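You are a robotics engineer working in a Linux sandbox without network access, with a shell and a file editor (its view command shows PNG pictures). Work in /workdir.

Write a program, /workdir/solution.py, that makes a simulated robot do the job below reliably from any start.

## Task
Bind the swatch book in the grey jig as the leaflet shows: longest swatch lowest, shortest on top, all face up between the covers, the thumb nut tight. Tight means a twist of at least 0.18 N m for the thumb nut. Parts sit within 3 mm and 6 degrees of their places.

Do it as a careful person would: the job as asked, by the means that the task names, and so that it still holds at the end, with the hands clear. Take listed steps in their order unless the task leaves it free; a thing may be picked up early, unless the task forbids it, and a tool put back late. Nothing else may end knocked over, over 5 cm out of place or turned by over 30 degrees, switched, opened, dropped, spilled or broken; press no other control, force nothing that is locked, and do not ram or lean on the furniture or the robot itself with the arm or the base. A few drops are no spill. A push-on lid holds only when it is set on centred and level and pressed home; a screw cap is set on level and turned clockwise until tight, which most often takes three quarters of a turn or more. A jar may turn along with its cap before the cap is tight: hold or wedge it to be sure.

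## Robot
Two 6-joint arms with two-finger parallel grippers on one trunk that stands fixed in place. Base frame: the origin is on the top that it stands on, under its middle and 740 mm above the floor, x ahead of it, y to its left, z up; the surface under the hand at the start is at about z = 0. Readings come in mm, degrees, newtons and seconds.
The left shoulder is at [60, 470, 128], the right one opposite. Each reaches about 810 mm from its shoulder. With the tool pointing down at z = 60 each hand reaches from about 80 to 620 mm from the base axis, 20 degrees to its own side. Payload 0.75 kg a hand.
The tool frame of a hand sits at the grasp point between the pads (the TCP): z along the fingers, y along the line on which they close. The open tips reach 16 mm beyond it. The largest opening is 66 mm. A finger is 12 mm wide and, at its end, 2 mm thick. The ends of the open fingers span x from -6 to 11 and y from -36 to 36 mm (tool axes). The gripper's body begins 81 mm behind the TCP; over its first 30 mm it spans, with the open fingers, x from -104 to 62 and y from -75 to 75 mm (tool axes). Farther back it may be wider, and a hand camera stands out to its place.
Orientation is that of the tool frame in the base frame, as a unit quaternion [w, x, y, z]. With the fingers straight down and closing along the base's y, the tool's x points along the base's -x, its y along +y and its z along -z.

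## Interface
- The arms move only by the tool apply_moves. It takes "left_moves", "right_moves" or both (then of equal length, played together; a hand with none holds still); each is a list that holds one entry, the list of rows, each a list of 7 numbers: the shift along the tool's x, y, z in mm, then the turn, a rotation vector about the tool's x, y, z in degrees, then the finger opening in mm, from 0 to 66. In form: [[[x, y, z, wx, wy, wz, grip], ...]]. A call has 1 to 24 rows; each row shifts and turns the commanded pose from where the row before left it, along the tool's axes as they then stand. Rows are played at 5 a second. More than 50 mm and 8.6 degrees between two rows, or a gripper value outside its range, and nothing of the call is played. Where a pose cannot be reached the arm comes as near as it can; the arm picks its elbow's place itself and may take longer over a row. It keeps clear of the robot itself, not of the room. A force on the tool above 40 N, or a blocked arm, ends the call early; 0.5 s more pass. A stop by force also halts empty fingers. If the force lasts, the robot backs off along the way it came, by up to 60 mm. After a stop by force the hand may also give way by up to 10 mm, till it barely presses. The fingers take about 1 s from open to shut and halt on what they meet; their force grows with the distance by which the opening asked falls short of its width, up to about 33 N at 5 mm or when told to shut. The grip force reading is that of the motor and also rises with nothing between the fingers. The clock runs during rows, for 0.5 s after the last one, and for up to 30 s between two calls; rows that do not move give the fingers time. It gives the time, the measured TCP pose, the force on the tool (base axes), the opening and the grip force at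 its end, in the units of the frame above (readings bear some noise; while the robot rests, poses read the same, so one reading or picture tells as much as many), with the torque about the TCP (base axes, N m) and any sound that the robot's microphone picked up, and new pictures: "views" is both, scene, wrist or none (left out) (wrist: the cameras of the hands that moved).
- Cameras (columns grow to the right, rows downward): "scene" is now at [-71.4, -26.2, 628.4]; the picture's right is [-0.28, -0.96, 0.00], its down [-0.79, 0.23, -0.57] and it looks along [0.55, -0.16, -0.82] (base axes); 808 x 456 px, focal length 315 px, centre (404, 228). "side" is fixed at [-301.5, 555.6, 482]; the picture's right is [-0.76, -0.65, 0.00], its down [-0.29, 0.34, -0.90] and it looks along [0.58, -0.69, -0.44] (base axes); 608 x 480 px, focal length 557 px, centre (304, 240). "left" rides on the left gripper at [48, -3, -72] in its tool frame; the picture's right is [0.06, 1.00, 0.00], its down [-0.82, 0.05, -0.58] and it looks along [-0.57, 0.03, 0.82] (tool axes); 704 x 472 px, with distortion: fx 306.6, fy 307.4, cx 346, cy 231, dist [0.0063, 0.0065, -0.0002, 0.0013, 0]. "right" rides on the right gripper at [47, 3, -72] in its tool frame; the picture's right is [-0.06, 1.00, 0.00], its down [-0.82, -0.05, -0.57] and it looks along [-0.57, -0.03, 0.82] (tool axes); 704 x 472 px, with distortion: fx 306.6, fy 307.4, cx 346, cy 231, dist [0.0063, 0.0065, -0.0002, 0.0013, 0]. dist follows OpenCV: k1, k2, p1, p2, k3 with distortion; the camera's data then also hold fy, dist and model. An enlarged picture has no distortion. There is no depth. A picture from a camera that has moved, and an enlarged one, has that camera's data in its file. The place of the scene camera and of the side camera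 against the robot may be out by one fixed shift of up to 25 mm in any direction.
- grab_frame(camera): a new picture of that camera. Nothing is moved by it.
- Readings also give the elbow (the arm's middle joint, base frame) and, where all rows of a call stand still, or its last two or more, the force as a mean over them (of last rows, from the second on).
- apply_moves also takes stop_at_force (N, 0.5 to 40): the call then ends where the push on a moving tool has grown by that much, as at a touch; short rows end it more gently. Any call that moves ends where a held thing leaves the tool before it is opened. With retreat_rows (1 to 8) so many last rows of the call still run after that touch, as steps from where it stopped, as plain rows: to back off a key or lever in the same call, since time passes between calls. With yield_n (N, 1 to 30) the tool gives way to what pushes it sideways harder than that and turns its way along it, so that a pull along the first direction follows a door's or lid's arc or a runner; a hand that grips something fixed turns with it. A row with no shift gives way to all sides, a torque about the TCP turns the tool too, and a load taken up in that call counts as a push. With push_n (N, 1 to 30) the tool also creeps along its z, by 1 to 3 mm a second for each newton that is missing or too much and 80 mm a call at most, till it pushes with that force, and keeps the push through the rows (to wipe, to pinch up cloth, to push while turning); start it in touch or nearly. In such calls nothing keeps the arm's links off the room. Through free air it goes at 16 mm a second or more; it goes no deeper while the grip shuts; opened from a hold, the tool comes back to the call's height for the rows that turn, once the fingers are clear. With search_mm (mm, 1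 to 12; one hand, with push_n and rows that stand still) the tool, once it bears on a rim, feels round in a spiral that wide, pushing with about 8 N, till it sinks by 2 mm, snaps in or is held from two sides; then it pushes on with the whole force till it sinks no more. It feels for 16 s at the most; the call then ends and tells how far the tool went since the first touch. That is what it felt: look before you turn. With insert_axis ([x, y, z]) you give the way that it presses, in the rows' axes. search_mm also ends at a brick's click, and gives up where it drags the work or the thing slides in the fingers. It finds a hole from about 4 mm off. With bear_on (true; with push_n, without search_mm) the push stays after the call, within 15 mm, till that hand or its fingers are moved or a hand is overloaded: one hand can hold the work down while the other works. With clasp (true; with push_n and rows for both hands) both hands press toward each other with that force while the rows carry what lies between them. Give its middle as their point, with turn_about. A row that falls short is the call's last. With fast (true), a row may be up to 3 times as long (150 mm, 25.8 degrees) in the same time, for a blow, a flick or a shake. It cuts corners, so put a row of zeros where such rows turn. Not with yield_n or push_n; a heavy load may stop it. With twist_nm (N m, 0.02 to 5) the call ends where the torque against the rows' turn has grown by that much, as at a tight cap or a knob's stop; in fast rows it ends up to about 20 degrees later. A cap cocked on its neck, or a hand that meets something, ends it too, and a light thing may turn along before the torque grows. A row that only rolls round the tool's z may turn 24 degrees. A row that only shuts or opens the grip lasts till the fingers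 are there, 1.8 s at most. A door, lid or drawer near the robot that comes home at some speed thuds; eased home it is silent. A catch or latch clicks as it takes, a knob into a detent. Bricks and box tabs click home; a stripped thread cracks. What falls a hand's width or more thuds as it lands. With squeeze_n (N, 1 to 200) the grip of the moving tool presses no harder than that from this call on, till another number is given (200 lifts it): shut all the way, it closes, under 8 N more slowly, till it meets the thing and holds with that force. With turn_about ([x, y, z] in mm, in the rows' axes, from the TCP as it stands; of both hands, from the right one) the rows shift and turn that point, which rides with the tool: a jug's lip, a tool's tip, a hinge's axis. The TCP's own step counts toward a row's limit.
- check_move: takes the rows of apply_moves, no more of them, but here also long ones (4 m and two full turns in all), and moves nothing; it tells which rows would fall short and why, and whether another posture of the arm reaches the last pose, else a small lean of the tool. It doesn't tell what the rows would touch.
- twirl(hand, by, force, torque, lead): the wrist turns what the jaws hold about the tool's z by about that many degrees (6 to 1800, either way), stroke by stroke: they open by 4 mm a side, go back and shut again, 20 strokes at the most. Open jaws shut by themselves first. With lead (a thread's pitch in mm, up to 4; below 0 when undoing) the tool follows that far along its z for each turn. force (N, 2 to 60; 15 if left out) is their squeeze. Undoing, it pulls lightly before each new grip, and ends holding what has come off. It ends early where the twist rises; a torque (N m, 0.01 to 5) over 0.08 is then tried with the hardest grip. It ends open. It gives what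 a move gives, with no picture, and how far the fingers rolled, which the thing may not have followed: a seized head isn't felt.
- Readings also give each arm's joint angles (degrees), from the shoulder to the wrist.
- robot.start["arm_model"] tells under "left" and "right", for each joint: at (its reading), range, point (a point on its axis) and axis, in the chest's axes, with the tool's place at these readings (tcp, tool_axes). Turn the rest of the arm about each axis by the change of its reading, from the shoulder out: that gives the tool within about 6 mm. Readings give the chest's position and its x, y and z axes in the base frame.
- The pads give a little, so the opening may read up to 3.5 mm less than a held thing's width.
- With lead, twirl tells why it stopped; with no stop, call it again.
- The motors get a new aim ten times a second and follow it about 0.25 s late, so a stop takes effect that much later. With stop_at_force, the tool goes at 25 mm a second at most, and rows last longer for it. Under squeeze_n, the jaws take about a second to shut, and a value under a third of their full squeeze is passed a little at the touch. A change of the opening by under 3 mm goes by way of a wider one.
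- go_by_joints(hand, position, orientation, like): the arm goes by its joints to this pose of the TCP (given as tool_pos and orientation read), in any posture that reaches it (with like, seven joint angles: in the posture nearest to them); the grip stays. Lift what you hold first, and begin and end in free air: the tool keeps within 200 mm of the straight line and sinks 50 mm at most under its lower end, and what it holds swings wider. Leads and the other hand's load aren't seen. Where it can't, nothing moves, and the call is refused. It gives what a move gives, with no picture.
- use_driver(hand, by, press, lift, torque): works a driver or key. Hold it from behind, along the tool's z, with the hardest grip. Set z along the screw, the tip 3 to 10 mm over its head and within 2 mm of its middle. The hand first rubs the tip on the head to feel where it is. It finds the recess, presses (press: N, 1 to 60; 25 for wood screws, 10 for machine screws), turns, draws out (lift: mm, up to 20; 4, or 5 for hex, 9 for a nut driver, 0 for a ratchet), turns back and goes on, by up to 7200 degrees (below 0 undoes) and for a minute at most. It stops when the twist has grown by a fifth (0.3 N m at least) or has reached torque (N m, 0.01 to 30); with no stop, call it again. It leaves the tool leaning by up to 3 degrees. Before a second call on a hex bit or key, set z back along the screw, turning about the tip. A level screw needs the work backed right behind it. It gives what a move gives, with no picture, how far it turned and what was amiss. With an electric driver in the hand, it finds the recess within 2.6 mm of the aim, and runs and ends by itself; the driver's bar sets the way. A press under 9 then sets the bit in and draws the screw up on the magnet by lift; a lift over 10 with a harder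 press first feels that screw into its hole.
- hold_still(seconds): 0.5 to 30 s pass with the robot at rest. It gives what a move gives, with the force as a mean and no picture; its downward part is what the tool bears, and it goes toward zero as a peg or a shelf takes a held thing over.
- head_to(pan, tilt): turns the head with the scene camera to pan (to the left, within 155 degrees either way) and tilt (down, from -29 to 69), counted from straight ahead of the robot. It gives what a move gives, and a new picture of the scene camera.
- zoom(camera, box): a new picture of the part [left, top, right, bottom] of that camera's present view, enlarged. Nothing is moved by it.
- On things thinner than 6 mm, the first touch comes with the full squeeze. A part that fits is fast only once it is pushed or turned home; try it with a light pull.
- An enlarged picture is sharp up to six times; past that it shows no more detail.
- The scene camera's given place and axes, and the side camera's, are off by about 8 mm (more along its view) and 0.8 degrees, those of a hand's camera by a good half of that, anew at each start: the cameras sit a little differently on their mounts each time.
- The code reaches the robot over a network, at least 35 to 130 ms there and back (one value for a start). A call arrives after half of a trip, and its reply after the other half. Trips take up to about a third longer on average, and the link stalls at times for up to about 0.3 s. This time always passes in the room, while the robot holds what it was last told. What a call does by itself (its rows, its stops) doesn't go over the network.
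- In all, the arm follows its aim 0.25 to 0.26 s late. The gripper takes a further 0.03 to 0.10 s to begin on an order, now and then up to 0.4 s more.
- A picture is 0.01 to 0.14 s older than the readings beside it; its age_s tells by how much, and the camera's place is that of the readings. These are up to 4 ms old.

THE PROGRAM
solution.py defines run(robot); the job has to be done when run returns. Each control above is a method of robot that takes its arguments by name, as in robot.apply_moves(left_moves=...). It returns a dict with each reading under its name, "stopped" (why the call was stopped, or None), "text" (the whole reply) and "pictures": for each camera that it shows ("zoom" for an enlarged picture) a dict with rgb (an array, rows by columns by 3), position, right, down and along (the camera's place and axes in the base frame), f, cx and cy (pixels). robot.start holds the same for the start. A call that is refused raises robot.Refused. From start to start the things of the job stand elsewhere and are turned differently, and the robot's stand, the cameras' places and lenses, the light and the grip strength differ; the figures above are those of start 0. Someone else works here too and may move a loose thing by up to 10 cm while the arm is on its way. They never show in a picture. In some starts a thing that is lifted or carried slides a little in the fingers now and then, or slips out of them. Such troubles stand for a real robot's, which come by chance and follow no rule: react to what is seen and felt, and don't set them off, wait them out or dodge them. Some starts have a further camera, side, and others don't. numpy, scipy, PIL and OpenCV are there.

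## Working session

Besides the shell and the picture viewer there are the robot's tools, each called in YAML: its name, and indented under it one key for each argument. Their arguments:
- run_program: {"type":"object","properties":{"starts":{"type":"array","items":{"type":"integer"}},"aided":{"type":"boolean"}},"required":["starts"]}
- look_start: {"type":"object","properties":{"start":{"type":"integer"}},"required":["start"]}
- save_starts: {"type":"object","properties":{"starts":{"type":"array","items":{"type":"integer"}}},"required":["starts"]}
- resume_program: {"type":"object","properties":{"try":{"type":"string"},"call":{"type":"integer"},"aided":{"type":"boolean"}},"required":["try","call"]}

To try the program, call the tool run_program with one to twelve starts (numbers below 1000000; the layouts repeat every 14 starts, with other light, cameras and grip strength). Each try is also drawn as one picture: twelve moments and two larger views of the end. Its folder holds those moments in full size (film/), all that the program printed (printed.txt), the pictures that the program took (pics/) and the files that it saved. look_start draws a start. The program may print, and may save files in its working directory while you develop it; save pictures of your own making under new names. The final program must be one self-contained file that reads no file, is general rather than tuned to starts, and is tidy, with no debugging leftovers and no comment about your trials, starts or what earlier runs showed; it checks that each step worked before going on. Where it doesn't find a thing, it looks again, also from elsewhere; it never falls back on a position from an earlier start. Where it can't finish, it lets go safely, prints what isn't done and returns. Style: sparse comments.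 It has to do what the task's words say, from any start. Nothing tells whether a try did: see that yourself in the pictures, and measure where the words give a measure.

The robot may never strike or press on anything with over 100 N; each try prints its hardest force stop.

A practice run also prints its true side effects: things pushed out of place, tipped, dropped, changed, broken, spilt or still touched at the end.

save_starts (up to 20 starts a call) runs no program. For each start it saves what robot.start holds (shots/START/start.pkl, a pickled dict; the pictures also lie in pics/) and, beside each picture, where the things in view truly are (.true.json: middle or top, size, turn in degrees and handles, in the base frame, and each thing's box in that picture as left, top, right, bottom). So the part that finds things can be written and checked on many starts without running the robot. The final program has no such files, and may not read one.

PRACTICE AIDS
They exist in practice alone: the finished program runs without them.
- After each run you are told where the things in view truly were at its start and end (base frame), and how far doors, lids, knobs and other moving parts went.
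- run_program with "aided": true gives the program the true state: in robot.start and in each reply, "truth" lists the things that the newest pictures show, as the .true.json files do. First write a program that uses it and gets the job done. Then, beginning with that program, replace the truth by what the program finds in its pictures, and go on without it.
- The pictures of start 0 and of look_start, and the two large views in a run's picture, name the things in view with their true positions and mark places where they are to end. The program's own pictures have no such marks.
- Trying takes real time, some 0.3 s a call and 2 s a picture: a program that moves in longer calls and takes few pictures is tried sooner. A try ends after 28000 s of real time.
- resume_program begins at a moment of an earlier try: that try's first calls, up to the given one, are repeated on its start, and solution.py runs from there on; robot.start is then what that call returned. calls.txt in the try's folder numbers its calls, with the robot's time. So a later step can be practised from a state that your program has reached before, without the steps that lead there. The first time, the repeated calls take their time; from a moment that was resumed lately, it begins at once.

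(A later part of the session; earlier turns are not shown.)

View /workdir/pics/m.png

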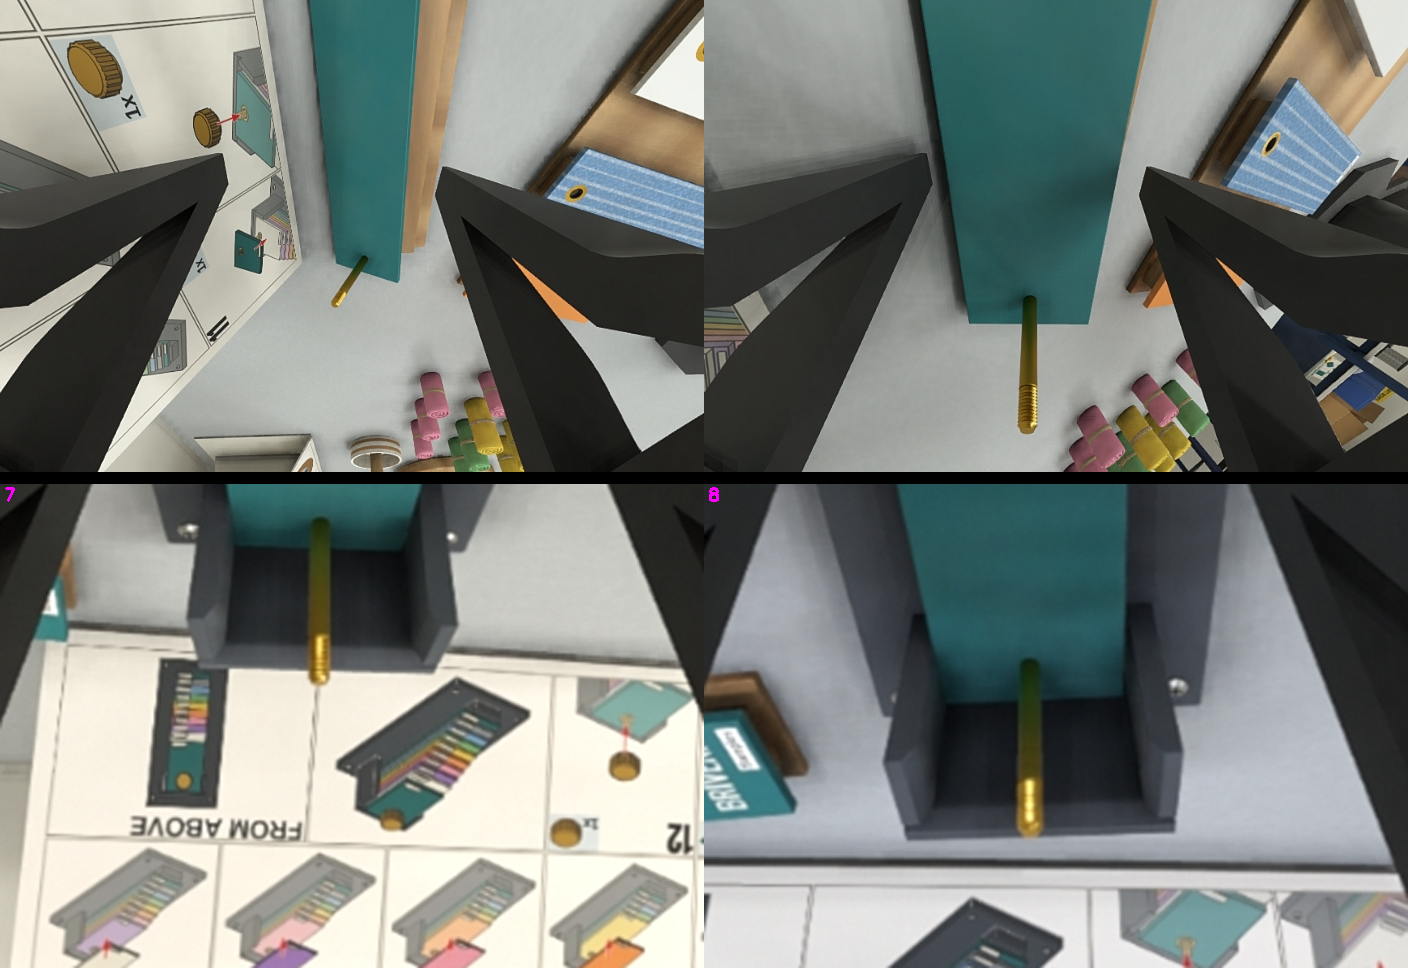

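```bash
cd /workdir; ls; ls dev dev/src; wc -l dev/src/*; cat dev/build.py dev/h.py
```

```text
dev
pics
runs
shots
solution.py
start0
dev:
S.py
ba0.py
base0.py
build.py
dbg.py
e1.py
e10.py
e11.py
e12.py
e2.py
e3.py
e4.py
e5.py
e6.py
e7.py
e8.py
e9.py
fing.py
h.py
kin0.py
mk.py
mont.py
src
t1.py
t10.py
t11.py
t12.py
t13.py
t14.py
t15.py
t16.py
t17.py
t18.py
t19.py
t2.py
t20.py
t21.py
t3.py
t4.py
t5.py
t6.py
t7.py
t8.py
t9.py
v.py
vis0.py
z.py

dev/src:
a_geom.py
b_vision.py
c_things.py
d_arm.py
e_survey.py
f_hand.py
g_job.py
   75 dev/src/a_geom.py
  196 dev/src/b_vision.py
  128 dev/src/c_things.py
  200 dev/src/d_arm.py
  115 dev/src/e_survey.py
  119 dev/src/f_hand.py
  388 dev/src/g_job.py
 1221 total
import glob,sys
src=''.join(open(f).read() for f in sorted(glob.glob('/workdir/dev/src/*.py')))
open('/workdir/dev/S.py','w').write(src)
if len(sys.argv)>1:
    open('/workdir/solution.py','w').write(src+('' if sys.argv[1]=='final' else ''.join('\n\n'+open(f).read() for f in sys.argv[1:])))
import pickle, sys, time, traceback
np.set_printoptions(precision=1, suppress=True, linewidth=200)
LOG, SHOTS, FITS, JOINTS, STATES = [], [], [], [], {}
def log(*a): LOG.append(' '.join(str(x) for x in a))
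_print = print
def print(*a): _print(*a); log('PRINT', *a)
def caller():
    f, names = sys._getframe(2), []
    while f and len(names) < 2:
        if f.f_code.co_name not in ('locate', 'find', 'sink', 'bring_down', 'see', '<listcomp>', 'wrapped', '<genexpr>'): names.append(f.f_code.co_name)
        f = f.f_back
    return '/'.join(names[::-1])
_fit = Fit.__init__
BINDER = []
def fit_init(self, shot, guess, shape, spread, start=None):
    _fit(self, shot, guess, shape, spread, start)
    if not hasattr(shot, 'index'):
        shot.index = len(SHOTS)
        SHOTS.append(cv2.imencode('.png', shot.rgb.clip(0, 255).astype(np.uint8), [cv2.IMWRITE_PNG_COMPRESSION, 1])[1])
    what = getattr(getattr(shape, '__self__', None), 'name', shape.__name__)
    meta = dict(pose=shot.pose.copy(), f=shot.f, centre=shot.centre, dist=shot.dist, clear=np.packbits(shot.clear), size=shot.clear.shape)
    FITS.append((caller(), what, shot.index, meta, guess, spread, self.pose))
    if 'find_' not in caller(): log('  #%d' % (len(FITS) - 1), caller(), what, untwist(self.pose), 'd', untwist(inv(guess) @ self.pose), 'sup', [round(float(self.support(p)), 2) for p in np.unique(self.outline.parts)])
Fit.__init__ = fit_init
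CALLS = [0]
class Counting:
    def __init__(self, robot): self._r = robot
    def __getattr__(self, name):
        v = getattr(self._r, name)
        if not callable(v) or name == 'Refused': return v
        def wrapped(**k):
            CALLS[0] += 1
            r = v(**k)
            if r.get('stopped'): log('  STOPPED', name, r['stopped'])
            if name not in ('apply_moves', 'grab_frame', 'zoom', 'head_to'): log('  ', name, k, r['text'][-300:].replace('\n', ' | '))
            elif 'sound' in r['text'] or 'heard' in r['text']: log('  SOUND', [l for l in r['text'].split('\n') if 'sound' in l or 'heard' in l])
            return r
        return wrapped
_move = Arm.move
def move(self, *targets, **k):
    q0, aim0, sag0 = self.q.copy(), self.aim.copy(), self.sag.copy()
    ok = _move(self, *targets, **k)
    JOINTS.append((self.name, caller(), self.part is not None, q0, aim0, sag0, self.joints_for(targets[-1], margin=-9), self.aim.copy(), self.q.copy(), self.reply['t'], self.reply[self.name + '_wrist_force']))
    if k.get('step', 35) < 20 or not ok:
        extra = ''
        if self.part is not None: extra = 'part %s' % untwist(inv(self.jig) @ self.pose @ self.held)
        log('    mv', caller(), 'miss', (self.pose[:3, 3] - targets[-1][:3, 3]), 'F', self.reply[self.name + '_wrist_force'], 'w', self.width, extra)
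    return ok
Arm.move = move
_sink = Arm.sink
def sink(self, target, point=(0, 0, 0), **k):
    steps, play = [], self.play
    def rec(rows, **o):
        r = play(rows, **o); steps.append(act(self.pose, point) - act(target, point)); return r
    self.play = rec
    steps.append(act(self.pose, point) - act(target, point))
    try: ok = _sink(self, target, point, **k)
    finally: del self.play
    log('    sink', caller(), ok, ' '.join('%.1f,%.1f,%.1f' % tuple(e) for e in steps), 'rot', untwist(self.pose @ inv(target))[3:], 'F', self.reply[self.name + '_wrist_force'], 'elbow %.0f' % self.q[2])
    return ok
Arm.sink = sink
def traced(cls, name):
    inner = getattr(cls, name)
    def wrapped(self, *a, **k):
        log('%s %s call %d t %.0f' % (name, [getattr(x, 'name', '') for x in (self, *a) if hasattr(x, 'name')], CALLS[0], max(h.reply['t'] for h in BINDER[0].hands)))
        if name in ('add', 'screw', 'finish', 'square_up'):
            STATES[CALLS[0]] = pickle.dumps(({n: v for n, v in vars(self).items() if n not in ('robot', 'hands', 'plan', 'fitter')},
                                             [{n: getattr(v, 'name', v) if n == 'part' else v for n, v in vars(h).items() if n not in ('robot', 'reply', 'lens')} for h in self.hands]))
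        try: r = inner(self, *a, **k)
        except Trouble as t:
            log('TROUBLE in', name, t); raise
        if name == 'inspect': log('   IN JIG', untwist(r), 'want z', self.height + a[1].thickness, 'post', self.post)
        if name == 'see_book': log('   BOOK', untwist(r))
        if name == 'take_hold': log('   NUT', untwist(inv(a[0].jig) @ r)[:3], 'in tool', (inv(a[0].pose) @ r)[:3, 3], 'w', a[0].width, 'ff', a[0].reply[a[0].name + '_finger_force'])
        if name == 'set_aside': log('   SPOT', untwist(r))
        if name == 'way_for': log('   way', r[0].name, r[1:])
        return r
    setattr(cls, name, wrapped)
for n in ('survey', 'add', 'way_for', 'set_aside', 'hover', 'lower', 'inspect', 'screw', 'recover', 'finish', 'square_up', 'pinch', 'see_book', 'take_hold'):
    if hasattr(Binder, n): traced(Binder, n)
traced(Hand, 'seize')
_init = Binder.__init__
def init(self, robot): _init(self, robot); BINDER[:] = [self]
Binder.__init__ = init
_run = run
def run(robot):
    t0 = time.time()
    try: (globals().get('experiment') or _run)(Counting(robot))
    except Exception:
        log(traceback.format_exc()); print(traceback.format_exc()[-200:])
    finally:
        log('END real %.0f calls %d' % (time.time() - t0, CALLS[0]))
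        open('log.txt', 'w').write('\n'.join(LOG)); pickle.dump((SHOTS, FITS), open('rec.pkl', 'wb')); pickle.dump((JOINTS, STATES), open('more.pkl', 'wb'))

def restore(robot, blob):
    mine, hands = pickle.loads(blob)
    b = Binder.__new__(Binder); vars(b).update(mine); b.robot, b.plan, b.hands, b.fitter = robot, None, [], None
    for v in hands:
        h = Hand.__new__(Hand); vars(h).update(v); h.robot = robot; h.reply = {'t': 0}; h.lens = Shot(dict(rgb=np.zeros((472, 704, 3)), f=306.6, cx=346, cy=231, right=[1, 0, 0], down=[0, 1, 0], along=[0, 0, 1], position=[0, 0, 0]))
        h.part = {p.name: p for p in CARDS + [NUT]}.get(h.part); b.hands.append(h)
    BINDER[:] = [b]
    return b
```

```bash
cd /workdir; cat dev/src/a_geom.py dev/src/b_vision.py
```

```text
"""Binds the swatch book: back cover into the jig, swatches from the longest up, front cover, thumb nut."""
import copy

import cv2
import numpy as np
from scipy.spatial.transform import Rotation


class Trouble(Exception):
    """A step that did not work out."""


# Poses are 4x4 matrices, lengths are in mm and angles in degrees.

def frame(R=np.eye(3), p=(0, 0, 0)):
    T = np.eye(4)
    T[:3, :3], T[:3, 3] = R, p
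    return T


def turn(vector):
    return Rotation.from_rotvec(np.asarray(vector, float), degrees=True).as_matrix()


def twist(step):
    return frame(turn(step[3:]), step[:3])


def untwist(T):
    return np.r_[T[:3, 3], Rotation.from_matrix(T[:3, :3]).as_rotvec(degrees=True)]


def shift(x=0, y=0, z=0, yaw=0):
    return twist([x, y, z, 0, 0, yaw])


def inv(T):
    return frame(T[:3, :3].T, -T[:3, :3].T @ T[:3, 3])


def act(T, points):
    return np.asarray(points, float) @ T[:3, :3].T + T[:3, 3]


def norm(v):
    return np.linalg.norm(v, axis=-1)


def unit(v):
    return v / np.maximum(norm(v), 1e-9)[..., None]


def square(M):
    u, _, vt = np.linalg.svd(M)
    return u @ vt


def yaw_of(T):
    return np.degrees(np.arctan2(T[1, 0], T[0, 0]))


def tilt_of(T):
    return np.degrees(np.arccos(np.clip(T[2, 2], -1, 1)))


def levelling(T):
    """The smallest turn that stands the z axis of T upright."""
    return turn(unit(np.cross(T[:3, 2], [0, 0, 1])) * tilt_of(T))


def levelled(T):
    return frame(levelling(T) @ T[:3, :3], T[:3, 3])


DOWN = frame(np.diag([-1.0, 1.0, -1.0]))


class Shot:
    """A picture, its camera, and the pixels that are known to show something in the way."""

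    def __init__(self, picture, pose=None):
        axes = np.column_stack([picture['right'], picture['down'], picture['along']])
        self.pose = frame(square(axes), picture['position']) if pose is None else pose
        self.rgb = picture['rgb'].astype(np.float32)
        self.f = np.array([picture['f'], picture.get('fy', picture['f'])])
        self.centre = np.array([picture['cx'], picture['cy']]) - 0.5
        self.dist = picture.get('dist', [0] * 5)
        self.clear = np.zeros(self.rgb.shape[:2], np.uint8)
        self.clear[3:-3, 3:-3] = 1
        self.foreign = None

    def project(self, points):
        """Pixels of points given in the camera's frame."""
        depth = np.maximum(points[..., 2], 1e-2)
        x, y = np.clip(points[..., 0] / depth, -4, 4), np.clip(points[..., 1] / depth, -4, 4)
        k1, k2, p1, p2, _ = self.dist
        r2 = x * x + y * y
        k = 1 + r2 * (k1 + r2 * k2)
        return np.stack([x * k + 2 * p1 * x * y + p2 * (r2 + 2 * x * x),
                         y * k + 2 * p2 * x * y + p1 * (r2 + 2 * y * y)], -1) * self.f + self.centre

    def pixels(self, T, points):
        return self.project(act(inv(self.pose) @ T, points))

    def hide(self, T, points, margin=3):
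        hull = cv2.convexHull(np.round(self.pixels(T, points)).astype(np.int32))
        cv2.fillConvexPoly(self.clear, hull, 0)
        cv2.polylines(self.clear, [hull], True, 0, 2 * margin + 1)

    def shows(self, uv):
        return sample(self.clear, uv, cv2.INTER_NEAREST) > 0

    def colour(self, T, points):
        uv = self.pixels(T, points)
        uv = uv[self.shows(uv)]
        return np.median(sample(self.rgb, uv), axis=0) if len(uv) else np.zeros(3)

    def keyed(self, T, points):
        """A copy that rates each pixel from 0 to 1 by how foreign it is to the colours common at these points."""
        shot, uv = copy.copy(self), self.pixels(T, points)
        uv = uv[self.shows(uv)]
        if len(uv) > 50:
            smooth = cv2.GaussianBlur(self.rgb, (0, 0), 0.8)
            cv2.setRNGSeed(0)
            _, labels, centres = cv2.kmeans(sample(smooth, uv), 10, None, (cv2.TERM_CRITERIA_MAX_ITER, 12, 0), 1,
                                            cv2.KMEANS_PP_CENTERS)
            common = centres[np.bincount(labels[:, 0], minlength=10) > 0.025 * len(uv)]
            apart = np.min([((smooth - c) ** 2).sum(2) - 0.75 * ((smooth - c) @ unit(c)) ** 2 for c in common], axis=0)
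            shot.foreign = (apart / (apart + 15 ** 2)).astype(np.float32)
        return shot


def sample(image, uv, method=cv2.INTER_LINEAR):
    grid = uv.reshape(len(uv), -1, 2).astype(np.float32)
    return cv2.remap(image, grid, None, method).reshape(uv.shape[:-1] + image.shape[2:])


# A shape maps the eye's place to points on its outline, their tangents and the part each belongs to.
# Outlines run anticlockwise round the material.

def trace(corners, spacing):
    """Evenly spaced points and tangents along a polyline."""
    corners = np.asarray(corners, float)
    legs = np.diff(corners, axis=0)
    marks = np.r_[0, np.cumsum(norm(legs))]
    count = max(int(marks[-1] / spacing), 1)
    run = (np.arange(count) + 0.5) * marks[-1] / count
    leg = np.searchsorted(marks, run) - 1
    return corners[leg] + unit(legs[leg]) * (run - marks[leg])[:, None], unit(legs[leg])


def block(xs, ys, zs):
    return np.array([[x, y, z] for x in xs for y in ys for z in zs], float)


def circle(radius, z, count=32):
    angle = np.arange(count) * 2 * np.pi / count
    return np.c_[radius * np.cos(angle), radius * np.sin(angle), np.full(count, z)]


def silhouette(solids, eye, spacing):
    """The outline of a union of convex solids seen from above."""
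    def flat(points):
        return ((points[:, :2] - eye[:2]) / np.maximum(eye[2] - points[:, 2:], 1)).astype(np.float32)

    hulls = [s[cv2.convexHull(flat(s), returnPoints=False)[:, 0]] for s in solids]
    pieces = []
    for index, hull in enumerate(hulls):
        points, tangents = trace(np.vstack([hull, hull[:1]]), spacing)
        free = np.ones(len(points), bool)
        for other in hulls[:index] + hulls[index + 1:]:
            free &= [cv2.pointPolygonTest(flat(other), tuple(map(float, p)), True) < -0.005 for p in flat(points)]
        pieces.append((points[free], tangents[free], np.full(free.sum(), index)))
    return tuple(np.concatenate(column) for column in zip(*pieces))


class Outline:
    """A shape at a pose as one shot sees it, with how its edges move when the pose changes."""

    def __init__(self, shot, T, shape):
        self.to_camera = inv(shot.pose) @ T
        self.points, tangents, self.parts = shape(inv(self.to_camera)[:3, 3])
        self.uv = shot.pixels(T, self.points)
        self.along = unit(shot.pixels(T, self.points + 0.1 * tangents) - self.uv)
        self.out = np.c_[-self.along[:, 1], self.along[:, 0]]
        self.scale = shot.f[0] / np.maximum(act(self.to_camera, self.points)[:, 2], 20)
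        self.slopes = np.stack([((shot.pixels(T @ twist(0.05 * e), self.points) - self.uv) * self.out).sum(1) / 0.05
                                for e in np.eye(6)], 1)
        self.seen = shot.shows(self.uv)


def contrast(inside, outside, seen):
    """How well an outline parts one even colour from its surroundings."""
    if inside.ndim == 2:
        return outside - inside
    own = ((inside * seen[..., None]).sum(1, keepdims=True) / (seen.sum(1)[:, None, None] + 1e-3)).astype(np.float32)
    near, far = norm(inside - own), norm(outside - own)
    return far / (far + 20) - near / (near + 20)


def crispness(inside, outside, seen):
    """How sharply the colour changes across an outline. Brightness counts little, so shadows do not."""
    change = norm((inside - outside) @ np.float32([[0.35, 1, 0], [0.35, -1, 1], [0.35, 0, -1]]))
    return change / (change + 25)


def search(shot, T, shape, spread, gaps=(5, 4, 3, 2, 1.4, 1), count=2500, rate=contrast):
    """Evolves poses round T toward the best rated one, comparing the picture at ever smaller gaps from the outline."""
    rng, spread = np.random.default_rng(0), np.array(spread, float) + 1e-3
    outline = Outline(shot, T, shape)
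    rows = outline.slopes[outline.seen] / outline.scale[outline.seen, None]
    if len(rows) < 10:
        return T
    steps = rng.normal(size=(2 * count, 6)) * spread
    for gap in gaps:
        image = cv2.GaussianBlur(shot.rgb if shot.foreign is None else shot.foreign, (0, 0),
                                 0.35 * gap * np.median(outline.scale[outline.seen]))
        turned = np.einsum('hij,pj->hpi', turn(steps[:, 3:]), outline.points, optimize=True) + steps[:, None, :3]
        uv, reach = shot.project(act(outline.to_camera, turned)), outline.out * (gap * outline.scale)[:, None]
        seen = shot.shows(uv - reach) & shot.shows(uv + reach)
        rating = rate(sample(image, uv - reach), sample(image, uv + reach), seen)
        merit = (rating * seen).sum(1) / (seen.sum(1) + 0.15 * seen.shape[1])
        best = steps[np.argsort(0.004 * ((steps / spread) ** 2).sum(1) - merit)[:50]]
        scatter = np.linalg.inv(rows.T @ rows / len(rows) / (0.25 * gap) ** 2 + np.diag(4 / spread ** 2))
        steps = np.vstack([best, best[rng.integers(50, size=count)] + rng.multivariate_normal([0] * 6, scatter, count)])
    return T @ twist(best[0])


def edge_offsets(shot, outline, reach):
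    """How far outward the picture's edge lies from each outline point, in pixels, and whether there is one."""
    across = np.arange(-reach - 3, reach + 3.1, 0.5)
    line = outline.uv[:, None] + across[:, None] * outline.out[:, None]
    colours = np.mean([sample(shot.rgb, line + k * outline.along[:, None]) for k in (-1.5, -0.5, 0.5, 1.5)], axis=0)
    strength = np.zeros(colours.shape[:2])
    strength[:, 2:-2] = norm(colours[:, 4:] + colours[:, 3:-1] - colours[:, 1:-3] - colours[:, :-4]) / 2
    peak = (strength >= np.roll(strength, 1, 1)) & (strength > np.roll(strength, -1, 1)) & (np.abs(across) <= reach)
    rank = peak * np.sqrt(strength) * np.exp(-0.5 * (across / reach) ** 2)
    if shot.foreign is not None:
        foreign = sample(shot.foreign, line)
        rank[:, 5:-5] *= 0.1 + np.maximum(foreign[:, 10:] - foreign[:, :-10], 0)
    rows, at = np.arange(len(line)), np.clip(rank.argmax(1), 1, len(across) - 2)
    before, top, after = (strength[rows, at + k] for k in (-1, 0, 1))
    offsets = across[at] + 0.25 * (before - after) / np.minimum(before - 2 * top + after, -1e-6)
    return offsets, peak[rows, at] & (top > 7) & shot.shows(line[rows, at])


class Fit:
    """The pose that lays a shape's outline on the picture's edges, staying within about spread of a guess."""

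    def __init__(self, shot, guess, shape, spread, start=None):
        stiffness = np.diag(1 / (np.array(spread, float) + 1e-3) ** 2)
        self.shot, self.pose = shot, guess if start is None else start
        for reach in (5, 3, 2) if shot.foreign is None else (9, 5, 3, 2):
            self.outline = outline = Outline(shot, self.pose, shape)
            offsets, found = edge_offsets(shot, outline, reach)
            J, drift, step = outline.slopes, untwist(inv(guess) @ self.pose), np.zeros(6)
            for cut in np.geomspace(reach + 1, 1.2, 6):
                weight = found * np.clip(1 - ((offsets - J @ step) / cut) ** 2, 0, 1) ** 2
                step = np.linalg.solve(J.T @ (weight[:, None] * J) + stiffness,
                                       J.T @ (weight * offsets) - stiffness @ drift)
            self.pose = self.pose @ twist(step)
        self.offsets, self.hits = offsets - J @ step, weight > 0.1

    def support(self, *parts):
        """The share of the outline in view that has an edge under it."""
        chosen = self.outline.seen & (np.isin(self.outline.parts, parts) if parts else True)
        return (self.hits & chosen).sum() / max(chosen.sum(), 5)


def locate(shot, guess, shape, spread, **options):
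    return Fit(shot, guess, shape, spread, search(shot, guess, shape, spread, **options))
```

```bash
cd /workdir; cat dev/src/c_things.py dev/src/d_arm.py
```

```text
# Cards have their origin on the top face at the hole or post, with x toward that end.
# The jig has its origin on the table under the post's place, the nut at the middle of its top.
HALF_WIDTH, HEAD, EYELET = 27.0, 15.5, 6.45
RAIL_TOP, WALL_TOP, POST_FOOT, POST_TOP, FINGER_TIP = 20.0, 62.9, 25.0, 75.0, 15.7
SIDES, HEAD_END, TAIL_END, RING = range(4)

JIG = [block((-189.3, 39.4), (-54.6, 54.6), (1.3, 10)), block((-10.5, 23.9), (-35.6, 35.6), (10, WALL_TOP))]
TIPS = np.array([[7.9, 0, FINGER_TIP], [-1.6, 0, FINGER_TIP]])
POST = np.vstack([circle(3, POST_FOOT - POST_TOP), circle(3, -1.3), circle(1.8, 0)])


class Card:
    width, close_up = 2 * HALF_WIDTH, False

    def __init__(self, name, length, thickness, eyelet=True):
        self.name, self.length, self.thickness, self.eyelet = name, length, thickness, eyelet
        self.solid = block((HEAD - length, HEAD), (-HALF_WIDTH, HALF_WIDTH), (-thickness, 0))
        self.middle = shift(HEAD - length / 2)
        self.lookout = shift(HEAD - length + 35, 0, 110) @ DOWN
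        face = block(np.arange(HEAD - length + 14, HEAD - 6, 1.3), np.arange(-21, 21.1, 1.1), [0])
        self.face = face[(np.abs(face[:, 1]) > 11) | (face[:, 0] < -12)]

    def shape(self, eye):
        points, tangents, _ = silhouette([self.solid], eye, 3)
        if eye[2] < 165:  # from close by, a visible cut face makes a double edge
            points, tangents = points[points[:, 2] > -0.1], tangents[points[:, 2] > -0.1]
        parts = np.where(np.abs(tangents[:, 0]) > 0.5, SIDES, np.where(points[:, 0] > 0, HEAD_END, TAIL_END))
        if not self.eyelet:
            return points, tangents, parts
        ring = circle(EYELET, 0, 28)
        return (np.vstack([points, ring]), np.vstack([tangents, np.cross(unit(ring), [0, 0, 1])]),
                np.r_[parts, [RING] * len(ring)])

    def find(self, shot, guess, spread):
        """The card's own colours tell its edges from its stripes and from edges behind it."""
        start = search(shot, guess, self.shape, spread, gaps=(5, 4, 3, 2)) if max(spread[:3]) > 6 else guess
        shot = shot.keyed(start, self.face)
        start = search(shot, start, self.shape, np.minimum(spread, [6, 4, 8, 4, 5, 3]), gaps=(3, 2, 1.4, 1), count=1200)
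        return Fit(shot, guess, self.shape, spread, start)

    def shown_by(self, fit):
        return fit.support(SIDES) > 0.55 and fit.support(HEAD_END, RING) > 0.5

    def is_whole_in(self, fit):
        """Whether the card's colour runs right to the tail, on one side of the label at least."""
        corners = [block(HEAD - self.length + np.arange(2, 9), side * np.arange(6, 23), [0]) for side in (1, -1)]
        return min(np.median(sample(fit.shot.foreign, fit.shot.pixels(fit.pose, c))) for c in corners) < 0.55

    def grasp(self, pitch=0, below=1.5):
        """The tool's pose on the card: by its long edges, far enough back to clear the jig's walls."""
        heel = shift(-47 if self.eyelet else -65, 0, -self.thickness - below)
        return heel @ twist([0, 0, 0, 0, -pitch, 0]) @ DOWN @ shift(*-TIPS[0])


class Nut:
    name, length, width, thickness, close_up = 'thumb nut', 26.0, 26.0, 15.0, True
    solid = np.vstack([circle(13.5, -thickness), circle(13.5, 0)])
    middle, lookout = shift(), shift(-25, 0, 90) @ DOWN

    def rim(self, eye, radius=13, z=-1.5):
        return circle(radius, z, 80), np.cross([0, 0, 1], circle(1, 0, 80)), np.zeros(80, int)

    def shape(self, eye):
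        """The flat top, and round it the foot of the chamfer with its 18 flutes."""
        corners = circle(1, 0, 36) * np.tile([13.5, 12.55], 18)[:, None] - [0, 0, 1.5]
        points, tangents = trace(np.vstack([corners, corners[:1]]), 0.8)
        return tuple(map(np.concatenate, zip(self.rim(eye, 11.5, 0), (points, tangents, [1] * len(points)))))

    def find(self, shot, guess, spread):
        start = search(shot, guess, self.rim, [*spread[:3], 0, 0, 0], gaps=(4, 3, 2, 1.4)) if spread[1] > 3 else guess
        spread = [*np.clip(spread[:3], [1, 0.7, 2], [3, 2, 6]), 0, 0, 7]
        start = search(shot, start, self.shape, spread, gaps=(0.8, 0.5, 0.3, 0.2), rate=crispness)
        fit = Fit(shot, start, self.shape, [0.3, 0.3, 1, 0, 0, 2])
        fit.pose = frame(guess[:3, :3], fit.pose[:3, 3])
        return fit

    def shown_by(self, fit):
        return fit.support(1) > 0.45

    def grasp(self, pitch=0, below=0):
        """The tool's pose on the nut: on its axis, the tips high enough to pass over the jig's walls."""
        return shift(0.8, 0, 4.5 - self.thickness + FINGER_TIP) @ DOWN


BACK, NUT = Card('back cover', 186, 5, eyelet=False), Nut()
CARDS = [BACK, *(Card('%d mm swatch' % length, length, 4) for length in range(176, 91, -12)), Card('front cover', 78, 5)]
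TOPS = RAIL_TOP + np.cumsum([card.thickness + 0.17 for card in CARDS])


def book_shape(eye):
    """The stairs that the tails of the cards make in the jig."""
    pieces = []
    for card, top, covered in zip(CARDS, TOPS, [card.length for card in CARDS[1:]] + [44]):
        points, tangents, _ = silhouette([card.solid + [0, 0, top]], eye, 1.5)
        side = np.abs(tangents[:, 0]) > 0.5
        keep = (points[:, 0] < HEAD - covered - 1) & (side | (np.arange(len(points)) % 4 == 0))
        pieces.append((points[keep], tangents[keep], np.where(side, SIDES, TAIL_END)[keep]))
    return tuple(np.concatenate(column) for column in zip(*pieces))


def jig_shape(eye):
    return silhouette(JIG, eye, 3.5)


def tip_shape(eye):
    points, tangents, parts = silhouette([POST], eye, 0.5)
    return tuple(column[points[:, 2] > -10] for column in (points, tangents, parts))


def finger_corners(opening, side):
    """From the back edge of a finger round its tip to its front edge, in the tool's frame."""
    corners = np.array([[14.1, 15.7, -14], [7.9, 3.5, 15.7], [7.9, 0.1, 15.7], [-1.6, 0.1, 15.7], [-18.1, 4.7, -30]])
    return (corners + [0, opening / 2, 0]) * [1, side, 1]


def finger_shape(opening):
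    traced = [trace(finger_corners(opening, side)[::-side], 1.2) for side in (1, -1)]
    points, tangents = (np.vstack(column) for column in zip(*traced))
    return lambda eye: (points, tangents, (points[:, 1] > 0).astype(int))


def hide_fingers(shot, tool, opening):
    for side in (1, -1):
        corners = finger_corners(opening, side)
        beyond = [[22, side * (opening / 2 + 34), -48], [-31, side * (opening / 2 + 7), -66], [0, side * 110, -66]]
        shot.hide(tool, np.vstack([corners, beyond]), int(shot.f[0] / 90))


class Arm:
    """Brings the read tool pose onto a target by feeding each joint's lag forward."""

    JOINTS = [0, 1, 3, 4, 5, 6]

    def __init__(self, robot, name):
        self.robot, self.name = robot, name
        self.side = 1 if name == 'left' else -1
        model, chest = robot.start['arm_model'][name], np.array(robot.start['chest position'])
        self.zero, self.limits, points, axes = (np.array(model[k], float)[self.JOINTS]
                                                for k in ('at', 'range', 'point', 'axis'))
        self.points, self.axes = points + chest, unit(axes)
        self.home = frame(square(np.array(model['tool_axes']).T), model['tcp'] + chest)
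        self.lean = np.eye(3)
        self.take(robot.start)
        self.grip = 66
        self.aim = self.q.copy()
        self.sag, self.drag = np.zeros(6), np.zeros(6)

    def take(self, reply):
        w, x, y, z = reply[self.name + '_orientation']
        self.read = frame(Rotation.from_quat([x, y, z, w]).as_matrix(), reply[self.name + '_tool_pos'])
        self.q = self.solve(self.read, np.array(reply[self.name + '_joint angles'])[self.JOINTS])
        self.width = reply[self.name + '_width']
        self.reply = reply

    @property
    def pose(self):
        """The read pose, with the tilt of the hand as its camera last showed it."""
        return frame(self.lean @ self.read[:3, :3], self.read[:3, 3])

    def chain(self, q):
        T, axes, points = np.eye(4), [], []
        for axis, point, R in zip(self.axes, self.points, turn(self.axes * (q - self.zero)[:, None])):
            axes.append(T[:3, :3] @ axis)
            points.append(act(T, point))
            T = T @ frame(R, point - R @ point)
        T = T @ self.home
        return T, np.c_[np.radians(np.cross(axes, T[:3, 3] - np.array(points))), axes].T

    def solve(self, target, q):
        for _ in range(40):
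            T, J = self.chain(q)
            error = np.r_[target[:3, 3] - T[:3, 3], untwist(target @ inv(T))[3:]]
            if np.abs(error).max() < 1e-3:
                break
            step = np.linalg.solve(J.T @ J + 1e-3 * np.eye(6), J.T @ error)
            q = q + step * min(1, 15 / np.abs(step).max())
            q[2] = max(q[2], self.limits[2, 0])
        return q

    def joints_for(self, target, q=None, margin=2):
        """Joint angles for a target, or None if it is out of reach."""
        target = frame(self.lean.T @ target[:3, :3], target[:3, 3])
        q = self.solve(target, self.q if q is None else q)
        near = np.abs(untwist(inv(target) @ self.chain(q)[0])).max() < 0.1
        return q if near and np.all(q > self.limits[:, 0] + margin) and np.all(q < self.limits[:, 1] - margin) else None

    def posture(self, target):
        """Joint angles for a target from any side, with the elbow up."""
        away = target[:2, 3] - self.points[0, :2]
        bearing = -self.side * np.degrees(np.arctan2(away[1], away[0]))
        roll = (bearing + self.side * yaw_of(target @ DOWN) + 180) % 360 - 180
        return self.joints_for(target, np.array([bearing, 20, 60, 0, 100, roll]), margin=5)

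    def ease(self, *targets):
        """How far the elbow stays bent at the worst of the targets; 0 if one is out of reach."""
        return min(0 if q is None else q[2] for q in map(self.posture, targets))

    def within_reach(self, target):
        """The target, drawn toward the shoulder and turned toward the arm's own way as far as need be."""
        for _ in range(15):
            if self.ease(target) > 20:
                break
            target = shift(*15 * unit(self.points[0, :2] - target[:2, 3])) @ target
            target = target @ shift(yaw=2 * np.sign(yaw_of(target @ DOWN)))
        return target

    def play(self, rows, **options):
        for first in range(0, len(rows), 24):
            part = [[float(v) for v in row] for row in rows[first:first + 24]]
            self.take(self.robot.apply_moves(**{self.name + '_moves': [part]}, **options))
            if self.reply['stopped']:
                self.resume()
                return False
        return True

    def resume(self):
        """Takes the aim up again after the robot has set it itself."""
        self.aim, self.drag = self.q + self.sag, np.zeros(6)

    def rows_to(self, aim):
        aim = np.clip(aim, self.limits[:, 0] + 0.5, self.limits[:, 1] - 0.5)
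        row = untwist(inv(self.chain(self.aim)[0]) @ self.chain(aim)[0])
        pieces = int(max(norm(row[:3]) / 49, norm(row[3:]) / 8.4)) + 1
        marks = [twist(row * i / pieces) for i in range(pieces + 1)]
        self.aim = aim
        return [[*untwist(inv(a) @ b), self.grip] for a, b in zip(marks, marks[1:])]

    def friction(self, target):
        """How far each joint trails its aim while it moves; the shoulder's share grows with the reach."""
        reach = norm(target[:2, 3] - self.points[0, :2])
        return np.array([0.24, np.interp(reach, [270, 540], [0.38, 0.78]), 0.38, 0.16, 0.09, 0.18])

    def move(self, *targets, step=35, learn=True):
        """One pass along straight lines through the targets. False if it was stopped."""
        q, here, way = self.q, self.pose, []
        for target in targets:
            delta = untwist(inv(here) @ target)
            count = int(1.5 * max(norm(delta[:3]) / step, norm(delta[3:]) / 7)) + 1 + (norm(delta[:3]) > 4)
            drag = np.zeros(6)
            for share in np.sin(np.linspace(0, np.pi / 2, count + 1)[1:]):
                wanted = self.joints_for(here @ twist(delta * share), q, margin=-1)
                if wanted is None:
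                    raise Trouble('the %s hand cannot reach there' % self.name)
                moving = np.abs(wanted - q) > 0.035
                drag = np.where(moving, np.sign(wanted - q) * self.friction(target), drag)
                q = np.where(moving, wanted, q)
                way.append(q + self.sag + drag)
            here = target
        self.drag = drag
        if not self.play([row for aim in way for row in self.rows_to(aim)] + self.pause()):
            return False
        if learn:
            self.sag += (0.8 if norm(delta[:3]) > 30 else 0.5) * np.where(drag != 0, q - self.q, 0)
        return True

    def miss(self, target):
        """How far the tool is off a target. Its height counts half, being the hardest to hold."""
        return max(norm((self.pose - target)[:3, 3] * [1, 1, 0.5]), 2 * norm(untwist(inv(target) @ self.pose)[3:]))

    def goto(self, *targets, within=2.5, step=35):
        """Moves through free air and settles on the last target."""
        for _ in range(5):
            if not self.move(*targets, step=step):
                raise Trouble('the %s hand met something: %s' % (self.name, self.reply['stopped']))
            targets = targets[-1:]
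            if self.miss(targets[0]) < within:
                break

    def sink(self, target, point=(0, 0, 0), within=0.8, press=10):
        """Comes down on a target in short steps. The heavy joints never turn back, as their friction would throw the
        hand off; the wrist keeps a point of the tool over its mark. False if something holds the hand up."""
        mark, owed, spare = act(target, point), 0, 3
        for _ in range(25):
            here = act(self.pose, point)
            (*aside, rise), yaw = mark - here, yaw_of(target @ inv(self.pose))
            spare -= rise > -1
            if rise > -1 and (max(norm(aside), 1.5 * abs(yaw)) < within or spare < 0):
                return True
            down = np.clip(-0.5 * rise, np.clip(-rise - 0.5, 0, 3), 9)
            J = self.chain(self.q)[1]
            swing = np.cross(np.radians(J[3:, 3:].T), here - self.read[:3, 3]).T + J[:3, 3:]
            change = np.linalg.solve(J, [0, 0, -down, 0, 0, 0])
            change[3:] += 0.7 * np.linalg.solve(np.vstack([swing[:2], J[5, 3:]]), [*aside, yaw])
            least = np.repeat([0.03 * down + 0.02, 0.03], 3)
            turning = (np.abs(change) > least) & (change * self.drag <= 0)
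            lag = self.aim - self.q - self.sag - self.drag
            lag[3:] = np.clip(lag[3:], -0.5, 0.5)
            self.drag = np.where(turning, 0.6 * np.sign(change) * self.friction(target), self.drag)
            if not self.play(self.rows_to(self.q + self.sag + self.drag + lag + change) + self.pause()):
                return False
            owed = max(owed + down - here[2] + act(self.pose, point)[2], 0)
            if owed > press:
                break
        self.play(self.rows_to(self.q + self.sag + self.drag) + self.pause())
        return False

    def pause(self, rows=1):
        return [[0] * 6 + [self.grip]] * rows

    def roll(self, angle, step=24, **options):
        """Turns the last joint alone, clockwise as seen from above. False if it was stopped."""
        count = int(abs(angle) / step) + 1
        self.aim[5] -= self.side * angle
        return self.play([[0, 0, 0, 0, 0, angle / count, self.grip]] * count, **options)

    def roll_left(self, way):
        """How far the last joint can still turn clockwise (1) or anticlockwise (-1)."""
        return 155 + way * self.side * self.q[5]

    def travel(self, target, within=6):
        """Rises, crosses the table and comes down on the target, rolling the wrist the way it has room for."""
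        goal = self.posture(target)
        if goal is None:
            raise Trouble('the %s hand cannot reach there' % self.name)
        height = max(self.read[2, 3], target[2, 3])
        count = int(np.abs(goal - self.q)[[0, 5]].max() / 60) + 2
        way = []
        for q in np.linspace(self.q, goal, count):
            T = self.chain(q)[0]
            way.append(frame(self.lean @ T[:3, :3], [*T[:2, 3], height]))
        way = [T for T in way if min(norm(T[:3, 3] - end[:3, 3]) for end in (self.read, target)) > 15 and self.ease(T)]
        self.goto(*way, target, within=within)

    def set_grip(self, opening, **options):
        self.grip = opening
        self.play(self.pause(2), **options)
```

```bash
cd /workdir; cat dev/src/e_survey.py
```

```text
class Plan(Shot):
    """Scene pictures joined into one view straight down, a pixel to the millimetre at the cards' height."""

    NEAR, FAR, WIDE, LEVEL = 40, 660, 660, 20

    def __init__(self, shots):
        eye = shots[0].pose[:3, 3]
        x, y = np.mgrid[self.FAR:self.NEAR:-1, self.WIDE:-self.WIDE:-1]
        ground = np.stack([x, y, np.full(x.shape, self.LEVEL)], -1)
        total, weights = np.zeros(ground.shape), np.full(x.shape + (1,), 1e-6)
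        for shot in shots:
            uv = shot.pixels(np.eye(4), ground)
            weight = sample(cv2.distanceTransform(shot.clear, cv2.DIST_L2, 3), uv)[..., None] ** 2
            total, weights = total + weight * sample(shot.rgb, uv), weights + weight
        super().__init__({'rgb': total / weights, 'position': eye, 'f': eye[2] - self.LEVEL,
                          'right': [0, -1, 0], 'down': [-1, 0, 0], 'along': [0, 0, -1],
                          'cx': self.WIDE - eye[1] + 0.5, 'cy': self.FAR - eye[0] + 0.5})
        self.clear &= weights[..., 0] > 1
        self.table = np.median(self.rgb[self.clear > 0], axis=0)
        self.tint = cv2.GaussianBlur(self.rgb / self.table, (0, 0), 1)

    def place(self, uv, z, yaw=0):
        eye = self.pose[:3, 3]
        level = np.array([self.FAR - uv[1], self.WIDE - uv[0], self.LEVEL])
        return shift(*(eye + (level - eye) * (eye[2] - z) / self.f[0]), yaw)

    def peaks(self, response, count):
        response = (response * self.clear).astype(np.float32)
        v, u = np.nonzero((response == cv2.dilate(response, np.ones((21, 21)))) & (response > 0))
        return [(u[i], v[i]) for i in np.argsort(-response[v, u])[:count]]

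    def strips(self, mask, least_width, least_area, z):
        """The middle of each large patch of a mask, once for each way along it."""
        disc = cv2.getStructuringElement(cv2.MORPH_ELLIPSE, (least_width, least_width))
        mask = cv2.morphologyEx((mask * self.clear).astype(np.uint8), cv2.MORPH_CLOSE, np.ones((7, 7)))
        mask = cv2.morphologyEx(mask, cv2.MORPH_OPEN, disc)
        for contour in cv2.findContours(mask, cv2.RETR_EXTERNAL, cv2.CHAIN_APPROX_NONE)[0]:
            if least_area < cv2.contourArea(contour) < 4 * least_area:
                middle, (a, b), angle = cv2.minAreaRect(contour)
                for flip in (0, 180):
                    yield self.place(middle, z, flip - angle - 90 * (a > b))

    def find_jig(self):
        dark = (self.tint.max(2) < 0.68) & (self.tint.min(2) > 0.65 * self.tint.max(2))
        fits = [locate(self, middle @ shift(70, 0, -10), jig_shape, [12, 8, 12, 0.7, 0.7, 4])
                for middle in self.strips(dark, 61, 16000, 10)]
        return max((fit for fit in fits if fit.support() > 0.7), key=Fit.support, default=None)

    def find_back_cover(self):
        """Poses of the long teal card, first those with a brass post at their head."""
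        red, green, blue = np.moveaxis(self.tint, 2, 0)
        teal = (red < 0.62 * np.minimum(green, blue)) & (np.abs(green - blue) < 0.25 * green)
        found = []
        for middle in self.strips(teal, 19, 4300, self.LEVEL):
            fit = locate(self, middle @ inv(BACK.middle), BACK.shape, [6, 6, 3, 12, 2, 3])
            post = [self.colour(fit.pose @ twist([0, 0, 0, roll, 0, 0]), np.outer(range(15, 46, 3), [0, 0, 1]))
                    for roll in range(-45, 46, 3)]
            if fit.support() > 0.55:
                found.append((max(brassiness(colour / self.table) for colour in post), fit.pose))
        return [pose for _, pose in sorted(found, key=lambda item: -item[0])]

    def card_at(self, spot):
        """Reads the way and length of the card round an eyelet. Returns how sure that is, its pose and its length."""
        xs, yaws, ends = np.arange(HEAD + 3, -190, -1.5), np.arange(0, 360, 2), np.arange(-21, 22, 7)
        ys = np.r_[HALF_WIDTH - 3.5, 3.5 - HALF_WIDTH, HALF_WIDTH + 3.5, -3.5 - HALF_WIDTH, ends]
        origin, grid = self.place(spot, self.LEVEL), block(xs, ys, [0])
        own = self.colour(origin, np.vstack([circle(10, 0), circle(12, 0)]))
        uv = self.pixels(origin, grid @ turn(np.outer(yaws, [0, 0, -1])))
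        apart = norm(sample(self.rgb, uv) - own).reshape(len(yaws), len(xs), len(ys))
        other = apart / (apart + 25)
        sides = (other[..., 2:4] - other[..., :2]).sum(2)
        across = other[..., 4:].mean(2)
        step = across[:, 4:] - across[:, :-4]
        merit = (np.cumsum(sides[:, 2:-2] - 0.25, axis=1) + 36 * (step - step[:, :1]))[:, 45:]
        way, end = np.unravel_index(merit.argmax(), merit.shape)
        length = HEAD - xs[end + 47]
        return merit.max() / length ** 0.5, origin @ shift(yaw=yaws[way]), length

    def find_cards(self):
        """Every card with an eyelet, as (length, pose)."""
        def around(image, inner, outer):
            radius = np.hypot(*np.mgrid[-13:14, -13:14])
            kernel = ((radius >= inner) & (radius <= outer)).astype(np.float32)
            return cv2.filter2D(image, -1, kernel / kernel.sum())

        rim = around(self.tint, 9, 12)
        unevenness = np.sqrt(np.abs(around(self.tint ** 2, 9, 12) - rim ** 2).sum(2))
        response = norm(around(self.tint, 0, 6.5) - rim) / (unevenness + 0.15)
        return [(length, pose) for merit, pose, length in map(self.card_at, self.peaks(response, 24)) if merit > 4]

    def find_nuts(self):
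        """Places of round brass things, the likeliest first."""
        brass = np.clip(brassiness(self.tint), 0, 0.75).astype(np.float32)
        radius = np.hypot(*np.mgrid[-26:27, -26:27])
        core, rim = radius < 12, (radius > 21) & (radius < 26)
        response = cv2.filter2D(brass, -1, core / core.sum() - rim / rim.sum())
        return [self.place((u, v), NUT.thickness / 2) @ shift(z=NUT.thickness / 2)
                for u, v in self.peaks(response, 3) if response[v, u] > 0.35]

    def bare_spots(self, part):
        """Places on the table between the arms for a part and the fingers beside it, the barest first."""
        marks = norm(self.tint - cv2.GaussianBlur(self.tint, (0, 0), 6)) + 0.2 * norm(self.tint - 1)
        marks = np.where(self.clear, marks, 1).astype(np.float32)
        area = block(np.arange(-part.length / 2 - 15, part.length / 2 + 16, 4), np.arange(-44, 45, 4), [0])
        spots = [shift(x, y, 0, yaw) for x in range(100, 361, 15) for y in range(-150, 151, 15)
                 for yaw in range(-80, 81, 20)]
        spots.sort(key=lambda spot: (sample(marks, self.pixels(spot, area)) ** 4).mean())
        return [spot @ inv(part.middle) @ shift(z=part.thickness) for spot in spots]


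def brassiness(tint):
    red, green, blue = np.moveaxis(tint, -1, 0)
    return (np.minimum(red, 1.3 * green) - blue) / (np.maximum(red, green) + 0.05)
```

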